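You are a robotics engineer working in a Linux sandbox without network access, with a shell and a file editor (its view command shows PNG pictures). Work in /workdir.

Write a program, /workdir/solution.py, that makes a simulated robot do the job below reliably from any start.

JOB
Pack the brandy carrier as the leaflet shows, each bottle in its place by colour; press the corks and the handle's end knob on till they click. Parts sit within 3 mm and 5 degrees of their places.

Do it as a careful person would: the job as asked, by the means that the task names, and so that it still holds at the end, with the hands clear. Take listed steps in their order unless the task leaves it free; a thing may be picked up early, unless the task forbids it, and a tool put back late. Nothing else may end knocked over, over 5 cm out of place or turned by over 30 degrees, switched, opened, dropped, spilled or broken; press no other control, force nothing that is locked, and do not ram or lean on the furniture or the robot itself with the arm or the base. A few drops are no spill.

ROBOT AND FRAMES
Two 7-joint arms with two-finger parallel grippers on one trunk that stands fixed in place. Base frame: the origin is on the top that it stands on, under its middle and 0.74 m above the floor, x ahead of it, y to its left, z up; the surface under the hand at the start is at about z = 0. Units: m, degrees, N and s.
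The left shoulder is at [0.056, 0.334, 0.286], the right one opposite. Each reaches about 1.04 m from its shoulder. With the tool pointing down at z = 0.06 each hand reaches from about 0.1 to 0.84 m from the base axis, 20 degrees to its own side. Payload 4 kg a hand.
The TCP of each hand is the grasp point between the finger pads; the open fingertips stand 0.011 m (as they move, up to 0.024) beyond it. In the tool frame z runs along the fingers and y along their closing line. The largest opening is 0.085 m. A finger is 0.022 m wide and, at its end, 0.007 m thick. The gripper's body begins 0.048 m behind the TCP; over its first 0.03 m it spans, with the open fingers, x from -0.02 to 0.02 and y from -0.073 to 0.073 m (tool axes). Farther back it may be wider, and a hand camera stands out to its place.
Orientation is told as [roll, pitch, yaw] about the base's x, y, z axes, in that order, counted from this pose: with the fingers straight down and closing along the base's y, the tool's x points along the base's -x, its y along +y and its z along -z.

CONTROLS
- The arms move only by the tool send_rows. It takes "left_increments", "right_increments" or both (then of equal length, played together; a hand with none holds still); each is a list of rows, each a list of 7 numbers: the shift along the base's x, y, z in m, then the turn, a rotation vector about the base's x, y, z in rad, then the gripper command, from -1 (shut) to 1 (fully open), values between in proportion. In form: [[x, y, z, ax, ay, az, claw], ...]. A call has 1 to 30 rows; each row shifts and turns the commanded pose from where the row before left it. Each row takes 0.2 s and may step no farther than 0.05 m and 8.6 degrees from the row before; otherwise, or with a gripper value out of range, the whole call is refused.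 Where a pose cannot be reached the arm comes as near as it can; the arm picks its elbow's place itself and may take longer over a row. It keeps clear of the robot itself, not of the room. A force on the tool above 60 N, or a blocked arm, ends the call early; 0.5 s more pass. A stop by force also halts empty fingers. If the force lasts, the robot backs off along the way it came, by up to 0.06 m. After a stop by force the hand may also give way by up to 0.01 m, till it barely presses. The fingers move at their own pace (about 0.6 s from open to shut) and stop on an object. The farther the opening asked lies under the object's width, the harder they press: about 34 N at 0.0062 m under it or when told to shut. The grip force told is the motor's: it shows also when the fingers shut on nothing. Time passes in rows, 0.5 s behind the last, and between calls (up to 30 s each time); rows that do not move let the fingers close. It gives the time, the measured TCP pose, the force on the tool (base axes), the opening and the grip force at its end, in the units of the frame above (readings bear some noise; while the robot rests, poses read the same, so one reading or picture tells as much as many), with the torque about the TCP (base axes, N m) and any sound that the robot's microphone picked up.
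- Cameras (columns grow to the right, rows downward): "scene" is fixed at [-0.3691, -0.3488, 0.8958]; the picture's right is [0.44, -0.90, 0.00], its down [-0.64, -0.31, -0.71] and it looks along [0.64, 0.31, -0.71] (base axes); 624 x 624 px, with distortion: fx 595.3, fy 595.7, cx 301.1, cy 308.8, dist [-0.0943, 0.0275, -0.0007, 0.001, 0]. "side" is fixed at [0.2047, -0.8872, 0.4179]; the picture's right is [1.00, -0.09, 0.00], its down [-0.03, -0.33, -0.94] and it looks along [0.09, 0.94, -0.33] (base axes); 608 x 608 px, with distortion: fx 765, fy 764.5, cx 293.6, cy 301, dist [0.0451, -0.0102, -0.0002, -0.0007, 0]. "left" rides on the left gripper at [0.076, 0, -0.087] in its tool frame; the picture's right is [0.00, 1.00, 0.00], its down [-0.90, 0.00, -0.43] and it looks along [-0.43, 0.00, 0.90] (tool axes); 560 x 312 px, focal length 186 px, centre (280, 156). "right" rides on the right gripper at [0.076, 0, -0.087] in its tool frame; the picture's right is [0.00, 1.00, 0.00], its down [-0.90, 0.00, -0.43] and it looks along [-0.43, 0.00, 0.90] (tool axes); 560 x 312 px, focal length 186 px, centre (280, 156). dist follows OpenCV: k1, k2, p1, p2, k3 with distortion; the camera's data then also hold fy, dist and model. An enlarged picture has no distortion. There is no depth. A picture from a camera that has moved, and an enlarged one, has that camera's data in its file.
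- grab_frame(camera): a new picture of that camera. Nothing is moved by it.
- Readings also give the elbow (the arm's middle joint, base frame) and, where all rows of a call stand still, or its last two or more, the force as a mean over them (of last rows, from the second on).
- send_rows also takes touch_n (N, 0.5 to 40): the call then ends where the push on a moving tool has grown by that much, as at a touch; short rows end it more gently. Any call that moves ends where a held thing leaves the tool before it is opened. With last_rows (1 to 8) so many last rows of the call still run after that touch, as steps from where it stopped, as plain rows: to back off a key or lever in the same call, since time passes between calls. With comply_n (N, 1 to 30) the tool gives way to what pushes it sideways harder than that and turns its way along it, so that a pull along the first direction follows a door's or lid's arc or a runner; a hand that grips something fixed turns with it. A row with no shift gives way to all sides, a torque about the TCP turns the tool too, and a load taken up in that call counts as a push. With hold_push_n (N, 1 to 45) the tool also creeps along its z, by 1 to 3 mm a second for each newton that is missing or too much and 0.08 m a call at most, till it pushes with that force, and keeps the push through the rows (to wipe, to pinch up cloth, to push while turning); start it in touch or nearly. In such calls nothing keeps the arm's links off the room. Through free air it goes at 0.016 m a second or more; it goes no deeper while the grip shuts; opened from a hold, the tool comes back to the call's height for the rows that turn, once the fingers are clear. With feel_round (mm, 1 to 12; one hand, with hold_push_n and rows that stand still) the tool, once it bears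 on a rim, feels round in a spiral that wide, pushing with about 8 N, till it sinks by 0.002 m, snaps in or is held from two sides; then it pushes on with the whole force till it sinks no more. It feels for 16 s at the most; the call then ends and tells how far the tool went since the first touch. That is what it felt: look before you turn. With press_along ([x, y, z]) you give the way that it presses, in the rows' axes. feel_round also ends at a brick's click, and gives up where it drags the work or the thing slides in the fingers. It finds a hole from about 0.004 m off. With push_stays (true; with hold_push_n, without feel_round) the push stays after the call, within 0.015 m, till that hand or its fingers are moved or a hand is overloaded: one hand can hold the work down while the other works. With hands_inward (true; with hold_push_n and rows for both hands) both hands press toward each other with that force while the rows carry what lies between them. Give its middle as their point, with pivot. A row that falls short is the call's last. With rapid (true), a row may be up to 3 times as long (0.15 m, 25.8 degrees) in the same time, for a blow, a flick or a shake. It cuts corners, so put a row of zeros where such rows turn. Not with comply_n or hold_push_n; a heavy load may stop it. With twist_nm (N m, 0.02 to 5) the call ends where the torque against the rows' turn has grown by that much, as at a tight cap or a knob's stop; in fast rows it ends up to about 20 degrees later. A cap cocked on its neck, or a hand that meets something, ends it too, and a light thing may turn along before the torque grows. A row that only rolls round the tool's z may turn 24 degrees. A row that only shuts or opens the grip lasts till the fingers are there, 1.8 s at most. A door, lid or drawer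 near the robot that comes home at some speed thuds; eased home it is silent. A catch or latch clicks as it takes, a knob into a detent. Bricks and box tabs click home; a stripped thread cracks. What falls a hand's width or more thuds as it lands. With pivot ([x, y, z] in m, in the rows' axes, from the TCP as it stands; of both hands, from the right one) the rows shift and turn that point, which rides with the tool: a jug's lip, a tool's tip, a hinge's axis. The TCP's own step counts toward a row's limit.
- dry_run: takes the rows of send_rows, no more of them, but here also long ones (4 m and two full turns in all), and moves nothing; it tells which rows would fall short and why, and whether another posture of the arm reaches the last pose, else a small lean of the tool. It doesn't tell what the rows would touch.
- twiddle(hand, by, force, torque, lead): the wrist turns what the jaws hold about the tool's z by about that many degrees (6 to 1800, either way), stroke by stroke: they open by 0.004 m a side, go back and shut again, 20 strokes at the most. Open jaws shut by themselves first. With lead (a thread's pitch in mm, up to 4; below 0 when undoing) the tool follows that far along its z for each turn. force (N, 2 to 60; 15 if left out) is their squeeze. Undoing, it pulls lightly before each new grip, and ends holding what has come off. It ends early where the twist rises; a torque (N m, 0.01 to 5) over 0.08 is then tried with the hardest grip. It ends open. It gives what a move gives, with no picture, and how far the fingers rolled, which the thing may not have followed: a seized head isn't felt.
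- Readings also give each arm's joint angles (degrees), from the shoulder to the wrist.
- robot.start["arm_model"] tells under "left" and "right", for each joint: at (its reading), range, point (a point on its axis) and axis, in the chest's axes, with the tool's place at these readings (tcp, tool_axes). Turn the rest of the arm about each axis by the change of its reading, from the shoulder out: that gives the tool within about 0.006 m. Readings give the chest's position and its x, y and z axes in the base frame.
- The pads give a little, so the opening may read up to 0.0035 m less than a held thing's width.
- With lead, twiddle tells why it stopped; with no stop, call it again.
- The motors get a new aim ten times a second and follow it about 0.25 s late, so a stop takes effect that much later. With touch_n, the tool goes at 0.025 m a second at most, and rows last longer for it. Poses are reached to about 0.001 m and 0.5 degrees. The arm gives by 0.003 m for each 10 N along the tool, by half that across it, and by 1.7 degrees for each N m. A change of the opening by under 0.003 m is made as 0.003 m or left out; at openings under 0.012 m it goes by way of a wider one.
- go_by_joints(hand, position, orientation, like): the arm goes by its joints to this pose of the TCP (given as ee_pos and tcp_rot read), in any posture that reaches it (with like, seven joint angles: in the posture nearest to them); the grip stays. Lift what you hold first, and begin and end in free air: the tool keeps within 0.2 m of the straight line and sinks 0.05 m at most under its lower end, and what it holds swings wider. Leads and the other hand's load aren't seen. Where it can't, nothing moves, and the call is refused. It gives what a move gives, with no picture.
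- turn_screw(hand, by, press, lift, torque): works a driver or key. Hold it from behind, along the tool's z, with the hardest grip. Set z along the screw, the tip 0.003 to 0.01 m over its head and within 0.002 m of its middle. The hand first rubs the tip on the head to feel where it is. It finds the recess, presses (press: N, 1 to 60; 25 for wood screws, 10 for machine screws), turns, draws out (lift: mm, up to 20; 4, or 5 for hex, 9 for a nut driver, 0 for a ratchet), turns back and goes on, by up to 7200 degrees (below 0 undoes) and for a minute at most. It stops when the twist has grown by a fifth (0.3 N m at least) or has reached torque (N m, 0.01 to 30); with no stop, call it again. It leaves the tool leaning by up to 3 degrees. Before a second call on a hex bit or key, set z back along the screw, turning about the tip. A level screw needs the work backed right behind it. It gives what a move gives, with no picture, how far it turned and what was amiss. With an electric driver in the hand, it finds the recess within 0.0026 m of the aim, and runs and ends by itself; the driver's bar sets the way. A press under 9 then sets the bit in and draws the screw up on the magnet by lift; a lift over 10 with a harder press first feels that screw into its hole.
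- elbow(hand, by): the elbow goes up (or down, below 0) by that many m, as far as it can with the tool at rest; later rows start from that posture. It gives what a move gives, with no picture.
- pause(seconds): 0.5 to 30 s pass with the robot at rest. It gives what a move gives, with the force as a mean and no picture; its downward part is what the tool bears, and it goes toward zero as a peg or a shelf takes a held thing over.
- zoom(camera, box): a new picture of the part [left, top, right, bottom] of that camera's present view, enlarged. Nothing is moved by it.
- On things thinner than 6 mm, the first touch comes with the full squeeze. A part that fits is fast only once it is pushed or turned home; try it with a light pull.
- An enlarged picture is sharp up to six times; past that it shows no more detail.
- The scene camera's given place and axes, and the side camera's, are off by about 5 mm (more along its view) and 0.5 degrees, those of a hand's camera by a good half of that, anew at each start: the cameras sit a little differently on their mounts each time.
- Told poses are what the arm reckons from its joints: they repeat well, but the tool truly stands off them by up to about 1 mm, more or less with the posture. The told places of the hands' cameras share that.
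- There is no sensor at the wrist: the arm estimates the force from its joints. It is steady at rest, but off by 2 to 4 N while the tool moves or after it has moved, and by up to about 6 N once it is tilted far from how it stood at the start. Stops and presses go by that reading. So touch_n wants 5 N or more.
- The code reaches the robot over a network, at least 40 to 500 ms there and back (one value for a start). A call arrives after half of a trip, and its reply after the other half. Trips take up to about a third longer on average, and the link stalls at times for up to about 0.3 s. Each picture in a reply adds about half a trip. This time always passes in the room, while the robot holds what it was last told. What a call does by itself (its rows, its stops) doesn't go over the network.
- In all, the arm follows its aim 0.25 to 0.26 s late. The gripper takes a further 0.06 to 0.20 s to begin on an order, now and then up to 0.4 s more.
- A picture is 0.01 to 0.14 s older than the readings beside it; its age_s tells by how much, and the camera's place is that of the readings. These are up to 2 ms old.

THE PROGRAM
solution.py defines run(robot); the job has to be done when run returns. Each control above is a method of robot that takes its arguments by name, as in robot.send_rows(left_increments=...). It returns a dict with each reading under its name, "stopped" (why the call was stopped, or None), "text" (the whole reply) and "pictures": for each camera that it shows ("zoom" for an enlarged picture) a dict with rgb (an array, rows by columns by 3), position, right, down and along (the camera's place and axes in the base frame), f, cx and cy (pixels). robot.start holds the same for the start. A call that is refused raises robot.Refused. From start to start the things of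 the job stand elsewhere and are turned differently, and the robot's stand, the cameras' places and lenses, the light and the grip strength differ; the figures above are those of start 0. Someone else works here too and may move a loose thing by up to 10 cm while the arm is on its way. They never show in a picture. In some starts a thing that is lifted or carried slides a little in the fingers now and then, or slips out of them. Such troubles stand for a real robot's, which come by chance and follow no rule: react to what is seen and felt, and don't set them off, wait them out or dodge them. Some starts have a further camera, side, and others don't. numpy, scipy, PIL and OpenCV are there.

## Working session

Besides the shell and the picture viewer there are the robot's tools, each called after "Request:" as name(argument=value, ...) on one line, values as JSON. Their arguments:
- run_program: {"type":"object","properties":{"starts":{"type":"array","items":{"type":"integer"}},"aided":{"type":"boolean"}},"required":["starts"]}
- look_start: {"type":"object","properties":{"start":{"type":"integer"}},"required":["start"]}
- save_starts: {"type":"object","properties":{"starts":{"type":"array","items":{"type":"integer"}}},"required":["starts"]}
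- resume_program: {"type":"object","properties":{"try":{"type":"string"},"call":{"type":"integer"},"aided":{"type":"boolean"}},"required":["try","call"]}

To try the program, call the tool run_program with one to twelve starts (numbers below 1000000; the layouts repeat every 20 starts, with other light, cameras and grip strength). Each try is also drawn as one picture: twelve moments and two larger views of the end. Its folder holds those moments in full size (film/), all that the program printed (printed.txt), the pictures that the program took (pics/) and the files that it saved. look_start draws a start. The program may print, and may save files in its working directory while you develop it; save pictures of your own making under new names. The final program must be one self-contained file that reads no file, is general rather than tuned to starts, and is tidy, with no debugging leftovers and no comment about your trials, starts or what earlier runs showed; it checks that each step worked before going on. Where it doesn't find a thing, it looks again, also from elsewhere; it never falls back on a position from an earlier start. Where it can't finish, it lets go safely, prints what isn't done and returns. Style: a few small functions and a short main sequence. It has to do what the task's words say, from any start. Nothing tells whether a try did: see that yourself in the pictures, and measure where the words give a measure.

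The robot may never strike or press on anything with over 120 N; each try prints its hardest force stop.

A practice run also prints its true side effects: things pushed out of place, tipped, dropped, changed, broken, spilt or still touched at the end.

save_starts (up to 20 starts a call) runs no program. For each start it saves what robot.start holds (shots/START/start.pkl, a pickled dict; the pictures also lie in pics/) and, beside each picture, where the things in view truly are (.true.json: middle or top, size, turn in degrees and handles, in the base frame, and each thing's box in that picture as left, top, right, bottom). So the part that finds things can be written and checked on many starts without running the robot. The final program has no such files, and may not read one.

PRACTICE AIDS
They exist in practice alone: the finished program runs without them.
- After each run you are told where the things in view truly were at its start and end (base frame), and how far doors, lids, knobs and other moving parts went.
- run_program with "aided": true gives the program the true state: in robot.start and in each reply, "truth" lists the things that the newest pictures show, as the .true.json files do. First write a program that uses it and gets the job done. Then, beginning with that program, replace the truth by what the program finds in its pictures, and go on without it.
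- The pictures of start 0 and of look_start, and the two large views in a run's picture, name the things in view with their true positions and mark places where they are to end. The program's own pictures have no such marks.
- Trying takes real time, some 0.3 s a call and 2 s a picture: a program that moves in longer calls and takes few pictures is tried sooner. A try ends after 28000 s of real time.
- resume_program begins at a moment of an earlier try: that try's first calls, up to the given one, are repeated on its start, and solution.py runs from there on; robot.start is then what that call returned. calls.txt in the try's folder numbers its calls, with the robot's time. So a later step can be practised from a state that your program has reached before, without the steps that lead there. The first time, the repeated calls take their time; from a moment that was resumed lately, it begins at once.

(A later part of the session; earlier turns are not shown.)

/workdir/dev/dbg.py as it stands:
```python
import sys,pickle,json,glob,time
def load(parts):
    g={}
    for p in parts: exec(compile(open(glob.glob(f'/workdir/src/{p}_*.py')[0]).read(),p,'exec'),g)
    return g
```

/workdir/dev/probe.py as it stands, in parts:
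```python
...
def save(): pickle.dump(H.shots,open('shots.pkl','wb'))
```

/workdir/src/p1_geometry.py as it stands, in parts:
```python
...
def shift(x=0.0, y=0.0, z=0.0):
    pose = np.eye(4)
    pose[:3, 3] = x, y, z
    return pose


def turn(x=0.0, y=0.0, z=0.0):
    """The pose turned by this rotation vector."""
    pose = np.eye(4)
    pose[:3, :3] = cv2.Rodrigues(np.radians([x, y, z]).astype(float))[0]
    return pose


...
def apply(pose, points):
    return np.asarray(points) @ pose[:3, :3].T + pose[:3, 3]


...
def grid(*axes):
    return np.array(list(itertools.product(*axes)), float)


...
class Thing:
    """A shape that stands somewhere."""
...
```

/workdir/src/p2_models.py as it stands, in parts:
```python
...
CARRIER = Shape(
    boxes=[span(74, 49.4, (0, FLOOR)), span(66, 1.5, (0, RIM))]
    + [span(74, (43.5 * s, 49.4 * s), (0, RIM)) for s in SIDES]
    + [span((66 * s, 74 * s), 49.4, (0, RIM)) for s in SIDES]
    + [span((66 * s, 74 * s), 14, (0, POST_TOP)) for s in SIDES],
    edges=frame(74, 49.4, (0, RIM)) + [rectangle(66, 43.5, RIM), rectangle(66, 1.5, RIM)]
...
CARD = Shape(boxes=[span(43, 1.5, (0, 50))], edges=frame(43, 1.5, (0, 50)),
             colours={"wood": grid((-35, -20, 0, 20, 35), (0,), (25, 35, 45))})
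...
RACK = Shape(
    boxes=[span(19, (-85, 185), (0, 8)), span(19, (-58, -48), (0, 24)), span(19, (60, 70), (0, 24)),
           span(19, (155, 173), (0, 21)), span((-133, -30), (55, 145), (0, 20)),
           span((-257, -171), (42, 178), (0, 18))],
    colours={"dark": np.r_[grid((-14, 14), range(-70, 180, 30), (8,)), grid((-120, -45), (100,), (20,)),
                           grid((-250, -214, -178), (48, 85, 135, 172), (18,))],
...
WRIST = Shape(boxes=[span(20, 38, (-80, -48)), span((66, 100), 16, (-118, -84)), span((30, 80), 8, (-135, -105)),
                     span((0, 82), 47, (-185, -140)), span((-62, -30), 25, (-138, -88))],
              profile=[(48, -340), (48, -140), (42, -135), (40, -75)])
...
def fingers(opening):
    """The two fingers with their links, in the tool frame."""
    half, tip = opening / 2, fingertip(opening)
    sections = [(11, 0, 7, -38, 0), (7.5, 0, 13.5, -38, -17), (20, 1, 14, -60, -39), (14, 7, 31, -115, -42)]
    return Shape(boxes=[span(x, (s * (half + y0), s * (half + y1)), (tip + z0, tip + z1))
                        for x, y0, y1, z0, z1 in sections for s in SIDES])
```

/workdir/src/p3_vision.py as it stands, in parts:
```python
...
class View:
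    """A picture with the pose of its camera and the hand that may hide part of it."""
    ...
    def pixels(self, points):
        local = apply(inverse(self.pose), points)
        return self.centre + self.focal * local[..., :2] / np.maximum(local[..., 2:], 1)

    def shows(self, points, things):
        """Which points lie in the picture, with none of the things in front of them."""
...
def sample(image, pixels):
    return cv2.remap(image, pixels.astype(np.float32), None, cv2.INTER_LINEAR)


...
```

Request:
run_program(starts=[0,1,2,3,4,5,6,7,8,9], aided=true)

```text
start 0: the program ran to its end; ended at 66 s after 28 calls; force stops 0; side effects: none; picture: runs/008_start0/film.png
truly, at the start (base frame, m): bottle carrier middle [0.213, 0.096, 0.085], turned -72.0 degrees; divider card middle [0.32, -0.075, 0.029], turned 0.0 degrees; divider card middle [0.32, -0.125, 0.029], turned 0.0 degrees; plum brandy bottle middle [0.33, 0.452, 0.059], turned -128.0 degrees; quince brandy bottle middle [0.243, 0.439, 0.059], turned 46.0 degrees; sage brandy bottle middle [0.101, 0.204, 0.059], turned 18.0 degrees; cherry liqueur bottle middle [0.347, 0.353, 0.059], turned -63.0 degrees; walnut liqueur bottle middle [0.393, 0.147, 0.059], turned -49.0 degrees; fig brandy bottle middle [0.183, 0.306, 0.059], turned -41.0 degrees; handle rod middle [0.401, -0.2, 0.026], turned 0.0 degrees; cork middle [0.062, 0.08, 0.013], turned 35.0 degrees; cork middle [0.272, -0.03, 0.013], turned -87.0 degrees; cork middle [0.377, -0.368, 0.013], turned 68.0 degrees; cork middle [0.396, 0.058, 0.013], turned -163.0 degrees; cork middle [0.257, -0.235, 0.013], turned -28.0 degrees; cork middle [0.066, -0.065, 0.013], turned 93.0 degrees
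truly, at the end (base frame, m): bottle carrier middle [0.213, 0.096, 0.085], turned -72.0 degrees; divider card middle [0.32, -0.075, 0.029], turned 0.0 degrees; divider card middle [0.32, -0.125, 0.029], turned 0.0 degrees; plum brandy bottle middle [0.33, 0.452, 0.059], turned -128.0 degrees; quince brandy bottle middle [0.243, 0.439, 0.059], turned 46.0 degrees; sage brandy bottle middle [0.101, 0.204, 0.059], turned 18.0 degrees; cherry liqueur bottle middle [0.347, 0.353, 0.059], turned -63.0 degrees; walnut liqueur bottle middle [0.393, 0.147, 0.059], turned -49.0 degrees; fig brandy bottle middle [0.183, 0.306, 0.059], turned -41.0 degrees; handle rod middle [0.401, -0.2, 0.026], turned 0.0 degrees; cork middle [0.062, 0.08, 0.013], turned 35.0 degrees; cork middle [0.272, -0.03, 0.013], turned -87.0 degrees; cork middle [0.377, -0.368, 0.013], turned 68.0 degrees; cork middle [0.396, 0.058, 0.013], turned -163.0 degrees; cork middle [0.257, -0.235, 0.013], turned -28.0 degrees; cork middle [0.066, -0.065, 0.013], turned 93.0 degrees
left 0.85 [-0.5 -0.2 -3.5  0.   0.   0.1] [-18. -17.  14. 107.   5.  79.  -9.] 42.1
right 0.84 [-3.  -1.4 -0.7 -0.3 -0.1  0. ] [-18. -17.  14. 107.   6.  79.  -9.] 66.1

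start 1: the program ran to its end; ended at 69 s after 28 calls; force stops 0; side effects: none; picture: runs/008_start1/film.png
truly, at the start (base frame, m): bottle carrier middle [0.262, 0.061, 0.085], turned 1.0 degrees; divider card middle [0.42, -0.125, 0.029], turned 0.0 degrees; divider card middle [0.42, -0.175, 0.029], turned 0.0 degrees; plum brandy bottle middle [0.497, 0.393, 0.059], turned -100.0 degrees; quince brandy bottle middle [0.34, 0.437, 0.059], turned 61.0 degrees; sage brandy bottle middle [0.3, 0.277, 0.059], turned 66.0 degrees; cherry liqueur bottle middle [0.446, 0.201, 0.059], turned -24.0 degrees; walnut liqueur bottle middle [0.439, 0.121, 0.059], turned 165.0 degrees; fig brandy bottle middle [0.386, 0.289, 0.059], turned 158.0 degrees; handle rod middle [0.501, -0.25, 0.026], turned 0.0 degrees; cork middle [0.415, 0.064, 0.013], turned -16.0 degrees; cork middle [0.286, 0.185, 0.013], turned -36.0 degrees; cork middle [0.381, -0.269, 0.013], turned -155.0 degrees; cork middle [0.368, -0.022, 0.013], turned 112.0 degrees; cork middle [0.091, -0.117, 0.013], turned -156.0 degrees; cork middle [0.327, -0.38, 0.013], turned -126.0 degrees
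truly, at the end (base frame, m): bottle carrier middle [0.262, 0.061, 0.085], turned 1.0 degrees; divider card middle [0.42, -0.125, 0.029], turned 0.0 degrees; divider card middle [0.42, -0.175, 0.029], turned 0.0 degrees; plum brandy bottle middle [0.497, 0.393, 0.059], turned -100.0 degrees; quince brandy bottle middle [0.34, 0.437, 0.059], turned 61.0 degrees; sage brandy bottle middle [0.3, 0.277, 0.059], turned 66.0 degrees; cherry liqueur bottle middle [0.446, 0.201, 0.059], turned -24.0 degrees; walnut liqueur bottle middle [0.439, 0.121, 0.059], turned 165.0 degrees; fig brandy bottle middle [0.386, 0.289, 0.059], turned 158.0 degrees; handle rod middle [0.501, -0.25, 0.026], turned 0.0 degrees; cork middle [0.415, 0.064, 0.013], turned -16.0 degrees; cork middle [0.286, 0.185, 0.013], turned -36.0 degrees; cork middle [0.381, -0.269, 0.013], turned -155.0 degrees; cork middle [0.368, -0.022, 0.013], turned 112.0 degrees; cork middle [0.091, -0.117, 0.013], turned -156.0 degrees; cork middle [0.327, -0.38, 0.013], turned -126.0 degrees
left 0.93 [-2.2 -1.1  3.4  0.1 -0.   0.3] [-17. -16.  14. 107.   6.  79.  -9.] 43.7
right 0.86 [ 2.9  1.6  1.  -0.1 -0.1  0.1] [-19. -16.  14. 107.   5.  79.  -9.] 68.6

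start 2: the program ran to its end; ended at 73 s after 28 calls; force stops 0; side effects: none; picture: runs/008_start2/film.png
truly, at the start (base frame, m): bottle carrier middle [0.379, 0.031, 0.085], turned -92.0 degrees; divider card middle [0.42, -0.125, 0.029], turned 0.0 degrees; divider card middle [0.42, -0.175, 0.029], turned 0.0 degrees; plum brandy bottle middle [0.431, 0.362, 0.059], turned 115.0 degrees; quince brandy bottle middle [0.288, 0.35, 0.059], turned 172.0 degrees; sage brandy bottle middle [0.305, 0.203, 0.059], turned 36.0 degrees; cherry liqueur bottle middle [0.34, 0.285, 0.059], turned -75.0 degrees; walnut liqueur bottle middle [0.444, 0.195, 0.059], turned 112.0 degrees; fig brandy bottle middle [0.173, 0.273, 0.059], turned -71.0 degrees; handle rod middle [0.501, -0.25, 0.026], turned 0.0 degrees; cork middle [0.638, -0.167, 0.013], turned -155.0 degrees; cork middle [0.134, -0.212, 0.013], turned 26.0 degrees; cork middle [0.499, -0.021, 0.013], turned -110.0 degrees; cork middle [0.192, -0.218, 0.013], turned -26.0 degrees; cork middle [0.331, -0.277, 0.013], turned -113.0 degrees; cork middle [0.221, 0.093, 0.013], turned 17.0 degrees
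truly, at the end (base frame, m): bottle carrier middle [0.379, 0.031, 0.085], turned -92.0 degrees; divider card middle [0.42, -0.125, 0.029], turned 0.0 degrees; divider card middle [0.42, -0.175, 0.029], turned 0.0 degrees; plum brandy bottle middle [0.431, 0.362, 0.059], turned 115.0 degrees; quince brandy bottle middle [0.288, 0.35, 0.059], turned 172.0 degrees; sage brandy bottle middle [0.305, 0.203, 0.059], turned 36.0 degrees; cherry liqueur bottle middle [0.34, 0.285, 0.059], turned -75.0 degrees; walnut liqueur bottle middle [0.444, 0.195, 0.059], turned 112.0 degrees; fig brandy bottle middle [0.173, 0.273, 0.059], turned -71.0 degrees; handle rod middle [0.501, -0.25, 0.026], turned 0.0 degrees; cork middle [0.638, -0.167, 0.013], turned -155.0 degrees; cork middle [0.134, -0.212, 0.013], turned 26.0 degrees; cork middle [0.499, -0.021, 0.013], turned -110.0 degrees; cork middle [0.192, -0.218, 0.013], turned -26.0 degrees; cork middle [0.331, -0.277, 0.013], turned -113.0 degrees; cork middle [0.221, 0.093, 0.013], turned 17.0 degrees
left 0.86 [-1.3  0.1  5.3  0.   0.1 -0.1] [-18. -17.  14. 107.   5.  79.  -9.] 45.8
right 0.85 [ 5.9 -1.   2.4  0.  -0.3 -0.1] [-16. -17.  15. 107.   6.  79. -10.] 73.0

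start 3: the program ran to its end; ended at 67 s after 28 calls; force stops 0; side effects: none; picture: runs/008_start3/film.png
truly, at the start (base frame, m): bottle carrier middle [0.329, 0.155, 0.085], turned -155.0 degrees; divider card middle [0.42, -0.025, 0.029], turned 0.0 degrees; divider card middle [0.42, -0.075, 0.029], turned 0.0 degrees; plum brandy bottle middle [0.323, 0.603, 0.059], turned -24.0 degrees; quince brandy bottle middle [0.137, 0.416, 0.059], turned -145.0 degrees; sage brandy bottle middle [0.244, 0.335, 0.059], turned 12.0 degrees; cherry liqueur bottle middle [0.414, 0.466, 0.059], turned -15.0 degrees; walnut liqueur bottle middle [0.434, 0.272, 0.059], turned -11.0 degrees; fig brandy bottle middle [0.426, 0.372, 0.059], turned -36.0 degrees; handle rod middle [0.501, -0.15, 0.026], turned 0.0 degrees; cork middle [0.302, -0.216, 0.013], turned 44.0 degrees; cork middle [0.346, -0.143, 0.013], turned -164.0 degrees; cork middle [0.493, 0.094, 0.013], turned -153.0 degrees; cork middle [0.408, -0.211, 0.013], turned 120.0 degrees; cork middle [0.143, 0.04, 0.013], turned 135.0 degrees; cork middle [0.12, -0.151, 0.013], turned 126.0 degrees
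truly, at the end (base frame, m): bottle carrier middle [0.329, 0.155, 0.085], turned -155.0 degrees; divider card middle [0.42, -0.025, 0.029], turned 0.0 degrees; divider card middle [0.42, -0.075, 0.029], turned 0.0 degrees; plum brandy bottle middle [0.323, 0.603, 0.059], turned -24.0 degrees; quince brandy bottle middle [0.137, 0.416, 0.059], turned -145.0 degrees; sage brandy bottle middle [0.244, 0.335, 0.059], turned 12.0 degrees; cherry liqueur bottle middle [0.414, 0.466, 0.059], turned -15.0 degrees; walnut liqueur bottle middle [0.434, 0.272, 0.059], turned -11.0 degrees; fig brandy bottle middle [0.426, 0.372, 0.059], turned -36.0 degrees; handle rod middle [0.501, -0.15, 0.026], turned 0.0 degrees; cork middle [0.302, -0.216, 0.013], turned 44.0 degrees; cork middle [0.346, -0.143, 0.013], turned -164.0 degrees; cork middle [0.493, 0.094, 0.013], turned -153.0 degrees; cork middle [0.408, -0.211, 0.013], turned 120.0 degrees; cork middle [0.143, 0.04, 0.013], turned 135.0 degrees; cork middle [0.12, -0.151, 0.013], turned 126.0 degrees
left 0.92 [-3.1  1.9 -3.   0.1 -0.1  0.4] [-18. -17.  14. 107.   5.  79.  -9.] 42.7
right 0.93 [ 0.1 -2.1 -1.2  0.1 -0.1  0.2] [-18. -16.  14. 107.   5.  79.  -8.] 67.3

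start 4: the program ran to its end; ended at 67 s after 28 calls; force stops 0; side effects: none; picture: runs/008_start4/film.png
truly, at the start (base frame, m): bottle carrier middle [0.287, 0.117, 0.085], turned 75.0 degrees; divider card middle [0.42, -0.075, 0.029], turned 0.0 degrees; divider card middle [0.42, -0.125, 0.029], turned 0.0 degrees; plum brandy bottle middle [0.455, 0.439, 0.059], turned -137.0 degrees; quince brandy bottle middle [0.208, 0.362, 0.059], turned -132.0 degrees; sage brandy bottle middle [0.217, 0.281, 0.059], turned -82.0 degrees; cherry liqueur bottle middle [0.505, 0.255, 0.059], turned -106.0 degrees; walnut liqueur bottle middle [0.525, 0.352, 0.059], turned -156.0 degrees; fig brandy bottle middle [0.304, 0.268, 0.059], turned -79.0 degrees; handle rod middle [0.501, -0.2, 0.026], turned 0.0 degrees; cork middle [0.163, -0.042, 0.013], turned -98.0 degrees; cork middle [0.252, -0.237, 0.013], turned 26.0 degrees; cork middle [0.162, -0.197, 0.013], turned 44.0 degrees; cork middle [0.383, -0.243, 0.013], turned 144.0 degrees; cork middle [0.435, 0.068, 0.013], turned -18.0 degrees; cork middle [0.345, -0.041, 0.013], turned -85.0 degrees
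truly, at the end (base frame, m): bottle carrier middle [0.287, 0.117, 0.085], turned 75.0 degrees; divider card middle [0.42, -0.075, 0.029], turned 0.0 degrees; divider card middle [0.42, -0.125, 0.029], turned 0.0 degrees; plum brandy bottle middle [0.455, 0.439, 0.059], turned -137.0 degrees; quince brandy bottle middle [0.208, 0.362, 0.059], turned -132.0 degrees; sage brandy bottle middle [0.217, 0.281, 0.059], turned -82.0 degrees; cherry liqueur bottle middle [0.505, 0.255, 0.059], turned -106.0 degrees; walnut liqueur bottle middle [0.525, 0.352, 0.059], turned -156.0 degrees; fig brandy bottle middle [0.304, 0.268, 0.059], turned -79.0 degrees; handle rod middle [0.501, -0.2, 0.026], turned 0.0 degrees; cork middle [0.163, -0.042, 0.013], turned -98.0 degrees; cork middle [0.252, -0.237, 0.013], turned 26.0 degrees; cork middle [0.162, -0.197, 0.013], turned 44.0 degrees; cork middle [0.383, -0.243, 0.013], turned 144.0 degrees; cork middle [0.435, 0.068, 0.013], turned -18.0 degrees; cork middle [0.345, -0.041, 0.013], turned -85.0 degrees
left 0.86 [ 1.7 -0.8  0.6  0.3  0.3 -0.2] [-18. -16.  14. 107.   5.  79.  -9.] 43.1
right 0.86 [-3.8  1.1 -1.9  0.1 -0.2 -0.1] [-17. -16.  15. 107.   5.  79.  -9.] 66.9

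start 5: the program ran to its end; ended at 74 s after 28 calls; force stops 0; side effects: none; picture: runs/008_start5/film.png
truly, at the start (base frame, m): bottle carrier middle [0.212, 0.055, 0.085], turned 78.0 degrees; divider card middle [0.37, -0.175, 0.029], turned 0.0 degrees; divider card middle [0.37, -0.225, 0.029], turned 0.0 degrees; plum brandy bottle middle [0.351, 0.329, 0.059], turned 10.0 degrees; quince brandy bottle middle [0.24, 0.388, 0.059], turned -64.0 degrees; sage brandy bottle middle [0.096, 0.07, 0.059], turned 3.0 degrees; cherry liqueur bottle middle [0.392, 0.215, 0.059], turned -3.0 degrees; walnut liqueur bottle middle [0.425, 0.151, 0.059], turned 114.0 degrees; fig brandy bottle middle [0.255, 0.216, 0.059], turned -129.0 degrees; handle rod middle [0.451, -0.3, 0.026], turned 0.0 degrees; cork middle [0.329, -0.313, 0.013], turned 126.0 degrees; cork middle [0.336, 0.07, 0.013], turned -23.0 degrees; cork middle [0.078, -0.148, 0.013], turned 88.0 degrees; cork middle [0.419, 0.049, 0.013], turned 103.0 degrees; cork middle [0.08, -0.035, 0.013], turned 105.0 degrees; cork middle [0.345, -0.034, 0.013], turned 122.0 degrees
truly, at the end (base frame, m): bottle carrier middle [0.212, 0.055, 0.085], turned 78.0 degrees; divider card middle [0.37, -0.175, 0.029], turned 0.0 degrees; divider card middle [0.37, -0.225, 0.029], turned 0.0 degrees; plum brandy bottle middle [0.351, 0.329, 0.059], turned 10.0 degrees; quince brandy bottle middle [0.24, 0.388, 0.059], turned -64.0 degrees; sage brandy bottle middle [0.096, 0.07, 0.059], turned 3.0 degrees; cherry liqueur bottle middle [0.392, 0.215, 0.059], turned -3.0 degrees; walnut liqueur bottle middle [0.425, 0.151, 0.059], turned 114.0 degrees; fig brandy bottle middle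 [0.255, 0.216, 0.059], turned -129.0 degrees; handle rod middle [0.451, -0.3, 0.026], turned 0.0 degrees; cork middle [0.329, -0.313, 0.013], turned 126.0 degrees; cork middle [0.336, 0.07, 0.013], turned -23.0 degrees; cork middle [0.078, -0.148, 0.013], turned 88.0 degrees; cork middle [0.419, 0.049, 0.013], turned 103.0 degrees; cork middle [0.08, -0.035, 0.013], turned 105.0 degrees; cork middle [0.345, -0.034, 0.013], turned 122.0 degrees
left 0.91 [-1.5  0.1 -0.7 -0.  -0.1  0.1] [-18. -17.  14. 107.   5.  79. -10.] 46.5
right 0.86 [-4.5  2.5  0.7 -0.3 -0.2  0.1] [-16. -16.  15. 107.   6.  79.  -9.] 73.6

start 6: the program ran to its end; ended at 68 s after 27 calls; force stops 0; side effects: none; picture: runs/008_start6/film.png
truly, at the start (base frame, m): bottle carrier middle [0.191, 0.042, 0.085], turned 101.0 degrees; divider card middle [0.32, -0.175, 0.029], turned 0.0 degrees; divider card middle [0.32, -0.225, 0.029], turned 0.0 degrees; plum brandy bottle middle [0.332, 0.346, 0.059], turned -142.0 degrees; quince brandy bottle middle [0.127, 0.26, 0.059], turned -109.0 degrees; sage brandy bottle middle [0.184, 0.17, 0.059], turned 155.0 degrees; cherry liqueur bottle middle [0.341, 0.205, 0.059], turned -100.0 degrees; walnut liqueur bottle middle [0.343, -0.018, 0.059], turned -87.0 degrees; fig brandy bottle middle [0.257, 0.246, 0.059], turned -72.0 degrees; handle rod middle [0.401, -0.3, 0.026], turned 0.0 degrees; cork middle [0.124, -0.188, 0.013], turned -23.0 degrees; cork middle [0.055, -0.064, 0.013], turned -163.0 degrees; cork middle [0.093, 0.123, 0.013], turned -48.0 degrees; cork middle [0.447, -0.069, 0.013], turned 156.0 degrees; cork middle [0.288, 0.073, 0.013], turned -180.0 degrees; cork middle [0.307, -0.315, 0.013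], turned 159.0 degrees
truly, at the end (base frame, m): bottle carrier middle [0.191, 0.042, 0.085], turned 101.0 degrees; divider card middle [0.32, -0.175, 0.029], turned 0.0 degrees; divider card middle [0.32, -0.225, 0.029], turned 0.0 degrees; plum brandy bottle middle [0.332, 0.346, 0.059], turned -142.0 degrees; quince brandy bottle middle [0.127, 0.26, 0.059], turned -109.0 degrees; sage brandy bottle middle [0.184, 0.17, 0.059], turned 155.0 degrees; cherry liqueur bottle middle [0.341, 0.205, 0.059], turned -100.0 degrees; walnut liqueur bottle middle [0.343, -0.018, 0.059], turned -87.0 degrees; fig brandy bottle middle [0.257, 0.246, 0.059], turned -72.0 degrees; handle rod middle [0.401, -0.3, 0.026], turned 0.0 degrees; cork middle [0.124, -0.188, 0.013], turned -23.0 degrees; cork middle [0.055, -0.064, 0.013], turned -163.0 degrees; cork middle [0.093, 0.123, 0.013], turned -48.0 degrees; cork middle [0.447, -0.069, 0.013], turned 156.0 degrees; cork middle [0.288, 0.073, 0.013], turned -180.0 degrees; cork middle [0.307, -0.315, 0.013], turned 159.0 degrees
left 0.85 [-1.7  2.1 -3.  -0.1  0.1  0.3] [-17. -17.  14. 107.   6.  79.  -9.] 45.2
right 0.86 [ 0.5 -2.8  1.3 -0.  -0.2 -0. ] [-17. -16.  15. 107.   6.  79.  -9.] 67.6

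start 7: the program ran to its end; ended at 69 s after 28 calls; force stops 0; side effects: none; picture: runs/008_start7/film.png
truly, at the start (base frame, m): bottle carrier middle [0.387, -0.005, 0.085], turned 85.0 degrees; divider card middle [0.42, -0.175, 0.029], turned 0.0 degrees; divider card middle [0.42, -0.225, 0.029], turned 0.0 degrees; plum brandy bottle middle [0.495, 0.333, 0.059], turned -107.0 degrees; quince brandy bottle middle [0.299, 0.37, 0.059], turned 107.0 degrees; sage brandy bottle middle [0.213, 0.028, 0.059], turned -16.0 degrees; cherry liqueur bottle middle [0.469, 0.258, 0.059], turned -106.0 degrees; walnut liqueur bottle middle [0.452, 0.119, 0.059], turned -137.0 degrees; fig brandy bottle middle [0.304, 0.134, 0.059], turned 84.0 degrees; handle rod middle [0.501, -0.3, 0.026], turned 0.0 degrees; cork middle [0.655, -0.116, 0.013], turned 143.0 degrees; cork middle [0.109, -0.146, 0.013], turned 140.0 degrees; cork middle [0.582, -0.181, 0.013], turned -112.0 degrees; cork middle [0.5, -0.075, 0.013], turned 115.0 degrees; cork middle [0.265, -0.065, 0.013], turned -53.0 degrees; cork middle [0.419, -0.361, 0.013], turned 45.0 degrees
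truly, at the end (base frame, m): bottle carrier middle [0.387, -0.005, 0.085], turned 85.0 degrees; divider card middle [0.42, -0.175, 0.029], turned 0.0 degrees; divider card middle [0.42, -0.225, 0.029], turned 0.0 degrees; plum brandy bottle middle [0.495, 0.333, 0.059], turned -107.0 degrees; quince brandy bottle middle [0.299, 0.37, 0.059], turned 107.0 degrees; sage brandy bottle middle [0.213, 0.028, 0.059], turned -16.0 degrees; cherry liqueur bottle middle [0.469, 0.258, 0.059], turned -106.0 degrees; walnut liqueur bottle middle [0.452, 0.119, 0.059], turned -137.0 degrees; fig brandy bottle middle [0.304, 0.134, 0.059], turned 84.0 degrees; handle rod middle [0.501, -0.3, 0.026], turned 0.0 degrees; cork middle [0.655, -0.116, 0.013], turned 143.0 degrees; cork middle [0.109, -0.146, 0.013], turned 140.0 degrees; cork middle [0.582, -0.181, 0.013], turned -112.0 degrees; cork middle [0.5, -0.075, 0.013], turned 115.0 degrees; cork middle [0.265, -0.065, 0.013], turned -53.0 degrees; cork middle [0.419, -0.361, 0.013], turned 45.0 degrees
left 0.88 [-1.4 -1.   5.3 -0.1  0.1 -0.1] [-18. -17.  14. 107.   5.  79.  -8.] 43.6
right 0.97 [ 0.1 -0.7  0.3 -0.2 -0.  -0.1] [-17. -16.  15. 107.   5.  79.  -9.] 68.7

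start 8: the program ran to its end; ended at 70 s after 27 calls; force stops 0; side effects: none; picture: runs/008_start8/film.png
truly, at the start (base frame, m): bottle carrier middle [0.278, -0.016, 0.085], turned 76.0 degrees; divider card middle [0.32, -0.175, 0.029], turned 0.0 degrees; divider card middle [0.32, -0.225, 0.029], turned 0.0 degrees; plum brandy bottle middle [0.356, 0.388, 0.059], turned -177.0 degrees; quince brandy bottle middle [0.234, 0.419, 0.059], turned 135.0 degrees; sage brandy bottle middle [0.292, 0.199, 0.059], turned -23.0 degrees; cherry liqueur bottle middle [0.318, 0.307, 0.059], turned -30.0 degrees; walnut liqueur bottle middle [0.386, 0.167, 0.059], turned 90.0 degrees; fig brandy bottle middle [0.159, 0.122, 0.059], turned 96.0 degrees; handle rod middle [0.401, -0.3, 0.026], turned 0.0 degrees; cork middle [0.009, -0.093, 0.013], turned 87.0 degrees; cork middle [0.197, -0.279, 0.013], turned -15.0 degrees; cork middle [0.122, -0.03, 0.013], turned 115.0 degrees; cork middle [0.498, -0.224, 0.013], turned 168.0 degrees; cork middle [0.181, -0.023, 0.013], turned 22.0 degrees; cork middle [0.374, -0.015, 0.013], turned -59.0 degrees
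truly, at the end (base frame, m): bottle carrier middle [0.278, -0.016, 0.085], turned 76.0 degrees; divider card middle [0.32, -0.175, 0.029], turned 0.0 degrees; divider card middle [0.32, -0.225, 0.029], turned 0.0 degrees; plum brandy bottle middle [0.356, 0.388, 0.059], turned -177.0 degrees; quince brandy bottle middle [0.234, 0.419, 0.059], turned 135.0 degrees; sage brandy bottle middle [0.292, 0.199, 0.059], turned -23.0 degrees; cherry liqueur bottle middle [0.318, 0.307, 0.059], turned -30.0 degrees; walnut liqueur bottle middle [0.386, 0.167, 0.059], turned 90.0 degrees; fig brandy bottle middle [0.159, 0.122, 0.059], turned 96.0 degrees; handle rod middle [0.401, -0.3, 0.026], turned 0.0 degrees; cork middle [0.009, -0.093, 0.013], turned 87.0 degrees; cork middle [0.197, -0.279, 0.013], turned -15.0 degrees; cork middle [0.122, -0.03, 0.013], turned 115.0 degrees; cork middle [0.498, -0.224, 0.013], turned 168.0 degrees; cork middle [0.181, -0.023, 0.013], turned 22.0 degrees; cork middle [0.374, -0.015, 0.013], turned -59.0 degrees
left 0.92 [-3.   1.4 -2.4  0.2 -0.2  0. ] [-18. -17.  14. 107.   5.  79.  -9.] 43.0
right 0.88 [ 1.4 -0.2  1.2 -0.2  0.3  0.1] [-16. -17.  15. 107.   6.  79.  -9.] 70.2

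start 9: the program ran to its end; ended at 73 s after 28 calls; force stops 0; side effects: none; picture: runs/008_start9/film.png
truly, at the start (base frame, m): bottle carrier middle [0.363, -0.068, 0.085], turned -145.0 degrees; divider card middle [0.42, -0.275, 0.029], turned 0.0 degrees; divider card middle [0.42, -0.325, 0.029], turned 0.0 degrees; plum brandy bottle middle [0.416, 0.283, 0.059], turned -47.0 degrees; quince brandy bottle middle [0.138, 0.221, 0.059], turned 121.0 degrees; sage brandy bottle middle [0.297, 0.11, 0.059], turned -9.0 degrees; cherry liqueur bottle middle [0.467, 0.136, 0.059], turned 9.0 degrees; walnut liqueur bottle middle [0.426, 0.061, 0.059], turned -88.0 degrees; fig brandy bottle middle [0.124, 0.004, 0.059], turned 126.0 degrees; handle rod middle [0.501, -0.4, 0.026], turned 0.0 degrees; cork middle [0.566, -0.254, 0.013], turned -138.0 degrees; cork middle [0.213, -0.104, 0.013], turned -14.0 degrees; cork middle [0.558, -0.326, 0.013], turned 96.0 degrees; cork middle [0.283, -0.203, 0.013], turned 96.0 degrees; cork middle [0.563, -0.044, 0.013], turned -13.0 degrees; cork middle [0.197, -0.316, 0.013], turned 159.0 degrees
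truly, at the end (base frame, m): bottle carrier middle [0.363, -0.068, 0.085], turned -145.0 degrees; divider card middle [0.42, -0.275, 0.029], turned 0.0 degrees; divider card middle [0.42, -0.325, 0.029], turned 0.0 degrees; plum brandy bottle middle [0.416, 0.283, 0.059], turned -47.0 degrees; quince brandy bottle middle [0.138, 0.221, 0.059], turned 121.0 degrees; sage brandy bottle middle [0.297, 0.11, 0.059], turned -9.0 degrees; cherry liqueur bottle middle [0.467, 0.136, 0.059], turned 9.0 degrees; walnut liqueur bottle middle [0.426, 0.061, 0.059], turned -88.0 degrees; fig brandy bottle middle [0.124, 0.004, 0.059], turned 126.0 degrees; handle rod middle [0.501, -0.4, 0.026], turned 0.0 degrees; cork middle [0.566, -0.254, 0.013], turned -138.0 degrees; cork middle [0.213, -0.104, 0.013], turned -14.0 degrees; cork middle [0.558, -0.326, 0.013], turned 96.0 degrees; cork middle [0.283, -0.203, 0.013], turned 96.0 degrees; cork middle [0.563, -0.044, 0.013], turned -13.0 degrees; cork middle [0.197, -0.316, 0.013], turned 159.0 degrees
left 0.93 [-1.2 -2.6  0.3 -0.2  0.2  0.1] [-17. -17.  14. 107.   5.  79.  -9.] 45.4
right 0.86 [ 1.   1.7  0.9  0.  -0.3  0. ] [-17. -16.  15. 107.   5.  79.  -9.] 72.7
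```

```bash
cd /workdir && cat runs/008_start0/log.txt runs/008_start3/log.txt && cat > dev/surv.py <<'EOF'
import sys; sys.path.insert(0,'/workdir/dev')
from dbg import *
globals().update(load(sys.P if hasattr(sys,'P') else ['p1','p2','p3']))
np.set_printoptions(precision=2,suppress=True,linewidth=200)
from PIL import Image
def truth(s):
    T={}
    for f in glob.glob(f'/workdir/shots/{s%20}/pics/*.true.json'):
        for t in json.load(open(f))['things']: T[t['name'],tuple(t['centre'])]=t
    return list(T.values())
def views(s):
    out=[]
    for a in pickle.load(open(glob.glob(f'/workdir/runs/*_start{s}/survey.pkl')[-1],'rb')):
        for rgb,p,o in a['shots']: out.append(View(dict(rgb=rgb,f=186.2,cx=280,cy=156),p@a['camera'],[Thing(fingers(o),p),Thing(WRIST,p)]))
    return out
EOF
cat > tmp/a.py <<'EOF'
import sys; sys.path.insert(0,'dev')
from surv import *
Image.fromarray(np.vstack([np.hstack([v.rgb for v in views(s)[k:k+4]]) for s in (3,6) for k in (0,4)])).resize((2000,1114)).save('tmp/m.png')
# colour statistics
acc={}
for s in range(10):
    for v in views(s):
        rgb=v.rgb.astype(np.float32); f=rgb.reshape(-1,3); sat=(f.max(1)-f.min(1))/(f.max(1)+1); g=f.sum(1); sel=f[(sat<0.2)&(g>np.percentile(g,50))]; w=np.median(sel,0)
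        hsv=cv2.cvtColor(rgb/w,cv2.COLOR_RGB2HSV); acc.setdefault('white',[]).append(w[None])
        for t in truth(s):
            c=np.array(t['centre'])*1000; n=t['name']
            if 'carrier' in n: P=apply(shift(*c[:2])@turn(z=t['yaw']),CARRIER.colours['wood'])
            elif 'bottle' in n: P=c*[1,1,0]+grid((0,),(0,),(35,50,88,95))
            elif 'cork' in n: P=c*[1,1,0]+[[0,0,19],[0,0,22]]
            elif 'card' in n: P=c*[1,1,0]+CARD.colours['wood']
            else:
                Q=c*[1,1,0]+RACK.colours['dark']; Q=Q[v.shows(Q,v.hand)]
                if len(Q): acc.setdefault('rack',[]).append(sample(hsv,v.pixels(Q)[None])[0])
                P=c+grid((0,),range(-60,80,20),(0,))
            P=P[v.shows(P,v.hand)]
            if len(P): acc.setdefault(n,[]).append(sample(hsv,v.pixels(P)[None])[0])
for k,a in acc.items(): a=np.concatenate(a); print(k,len(a),*np.percentile(a,[10,25,50,75,90],axis=0).T)
EOF
python tmp/a.py
```

```text
left None [-0.5  0.8  0.3  0.2  0.1  0. ] [-0.6  1.   0.4] [-40. -16.  -1. 107.  -0.  79.  -1.] (array([ 0., 79.,  2.]), np.float64(1.0))
left None [-0.6 -0.6 -0.3 -0.   0.2 -0. ] [-0.7  0.6  0.5] [-21. -13. -25. 105.  -5.  72.  -3.] (array([ 3., 72., 13.]), np.float64(50.0))
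left None [ 0.4  1.1 -0.1  0.2  0.1 -0. ] [-0.8  0.7 -0.1] [  3.  14. -40.  82.  -6.  85.  84.] (array([-15.,  87., -93.]), np.float64(57.0))
left None [ 0.3 -0.   0.7  0.3  0.3 -0.1] [-0.5  0.8  0.8] [ 26.  24. -13.  64.   7.  89. -28.] (array([ 2., 88., 24.]), np.float64(28.0))
right None [-0.4  0.3  1.4  0.4  0.3  0. ] [-0.4  0.3  1.3] [-37. -15.   1. 106.   0.  79.  -2.] (array([-0., 79., -2.]), np.float64(7.0))
right None [ 0.6 -0.1  0.   0.2  0.   0. ] [-0.5  0.5  1.4] [-20. -13. -24. 105.  -4.  72.  -3.] (array([ -3.,  72., -13.]), np.float64(48.0))
right None [-0.1  0.4 -0.2  0.3 -0.  -0. ] [-0.4  0.4  1.1] [  3.  14. -39.  83.  -6.  85.  84.] (array([15., 87., 93.]), np.float64(54.0))
right None [-0.2  1.1  0.1  0.1  0.1  0.2] [-0.2  0.5  1.4] [ 27.  23. -12.  65.   7.  88. -28.] (array([ -2.,  88., -24.]), np.float64(26.0))
left None [-1.2  1.1 -0.   0.2 -0.2 -0.1] [-0.2  0.8 -0. ] [-38. -16.   1. 107.   1.  79.  -2.] (array([ 0., 79.,  2.]), np.float64(7.0))
left None [ 0.7  0.4 -0.4  0.  -0.1  0.1] [0.  0.8 0. ] [-21. -13. -24. 105.  -4.  72.  -3.] (array([ 3., 72., 13.]), np.float64(49.0))
left None [-0.2 -0.2  0.4  0.2 -0.2 -0.1] [ 0.5  0.1 -0. ] [  3.  14. -40.  82.  -6.  85.  83.] (array([-15.,  87., -93.]), np.float64(56.0))
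left None [ 0.5  0.1 -0.7 -0.1 -0.2  0. ] [-0.1  0.5 -0.4] [ 26.  23. -13.  65.   7.  88. -28.] (array([ 2., 88., 24.]), np.float64(27.0))
right None [ 0.5  0.6  1.2 -0.1  0.1  0.1] [0.  0.1 1.2] [-37. -15.   1. 107.   1.  79.  -2.] (array([-0., 79., -2.]), np.float64(8.0))
right None [-0.4  0.8 -0.1  0.2  0.   0. ] [0.4 0.8 1.1] [-21. -13. -24. 105.  -5.  72.  -3.] (array([ -3.,  72., -13.]), np.float64(49.0))
right None [-0.3 -0.3 -0.2 -0.2 -0.1 -0.3] [-0.   0.3  1.3] [  3.  14. -39.  83.  -6.  85.  84.] (array([15., 87., 93.]), np.float64(55.0))
right None [ 0.2  0.4  0.1 -0.1 -0.2 -0.1] [-0.   0.4  1. ] [ 27.  23. -12.  65.   7.  88. -28.] (array([ -2.,  88., -24.]), np.float64(27.0))
white 80 [163.8  169.   183.   192.25 207.1 ] [167.   174.75 187.5  198.   214.3 ] [162.9 169.  182.  191.  205.1]
bottle carrier 2392 [ 32.24  33.37  34.76  36.7  141.81] [0.23 0.42 0.53 0.68 0.85] [0.15 0.32 0.56 0.76 0.93]
divider card 2400 [28.26 30.58 33.12 34.74 35.76] [0.54 0.8  0.89 0.94 0.97] [0.2  0.24 0.3  0.37 0.51]
plum brandy bottle 238 [ 52.31 208.14 270.67 272.61 274.01] [0.1  0.23 0.71 0.81 0.84] [0.37 0.44 0.51 0.6  0.76]
quince brandy bottle 228 [ 46.9   47.87  48.53  57.29 199.7 ] [0.08 0.26 0.8  0.91 0.94] [0.15 0.62 0.84 0.93 1.01]
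sage brandy bottle 297 [ 72.6   93.99 117.43 126.69 188.51] [0.09 0.29 0.52 0.66 0.71] [0.14 0.38 0.49 0.57 0.68]
cherry liqueur bottle 294 [  1.12   2.29   8.16 252.64 358.35] [0.07 0.43 0.76 0.91 0.94] [0.42 0.55 0.63 0.72 0.78]
walnut liqueur bottle 313 [ 34.32  96.99 197.26 219.16 241.73] [0.06 0.08 0.18 0.38 0.57] [0.05 0.08 0.14 0.33 0.7 ]
fig brandy bottle 293 [ 45.18 175.01 214.19 216.22 219.92] [0.1  0.18 0.47 0.81 0.85] [0.15 0.54 0.69 0.77 0.83]
rack 2533 [ 30.94 170.19 217.18 223.1  233.98] [0.08 0.14 0.19 0.31 0.51] [0.11 0.2  0.35 0.45 0.61]
handle rod 549 [30.64 31.3  31.93 32.48 33.16] [0.38 0.4  0.41 0.43 0.47] [0.74 0.83 0.91 0.98 1.05]
cork 938 [23.26 24.32 25.42 26.91 75.03] [0.24 0.54 0.6  0.64 0.68] [0.21 0.53 0.6  0.66 0.73]
```

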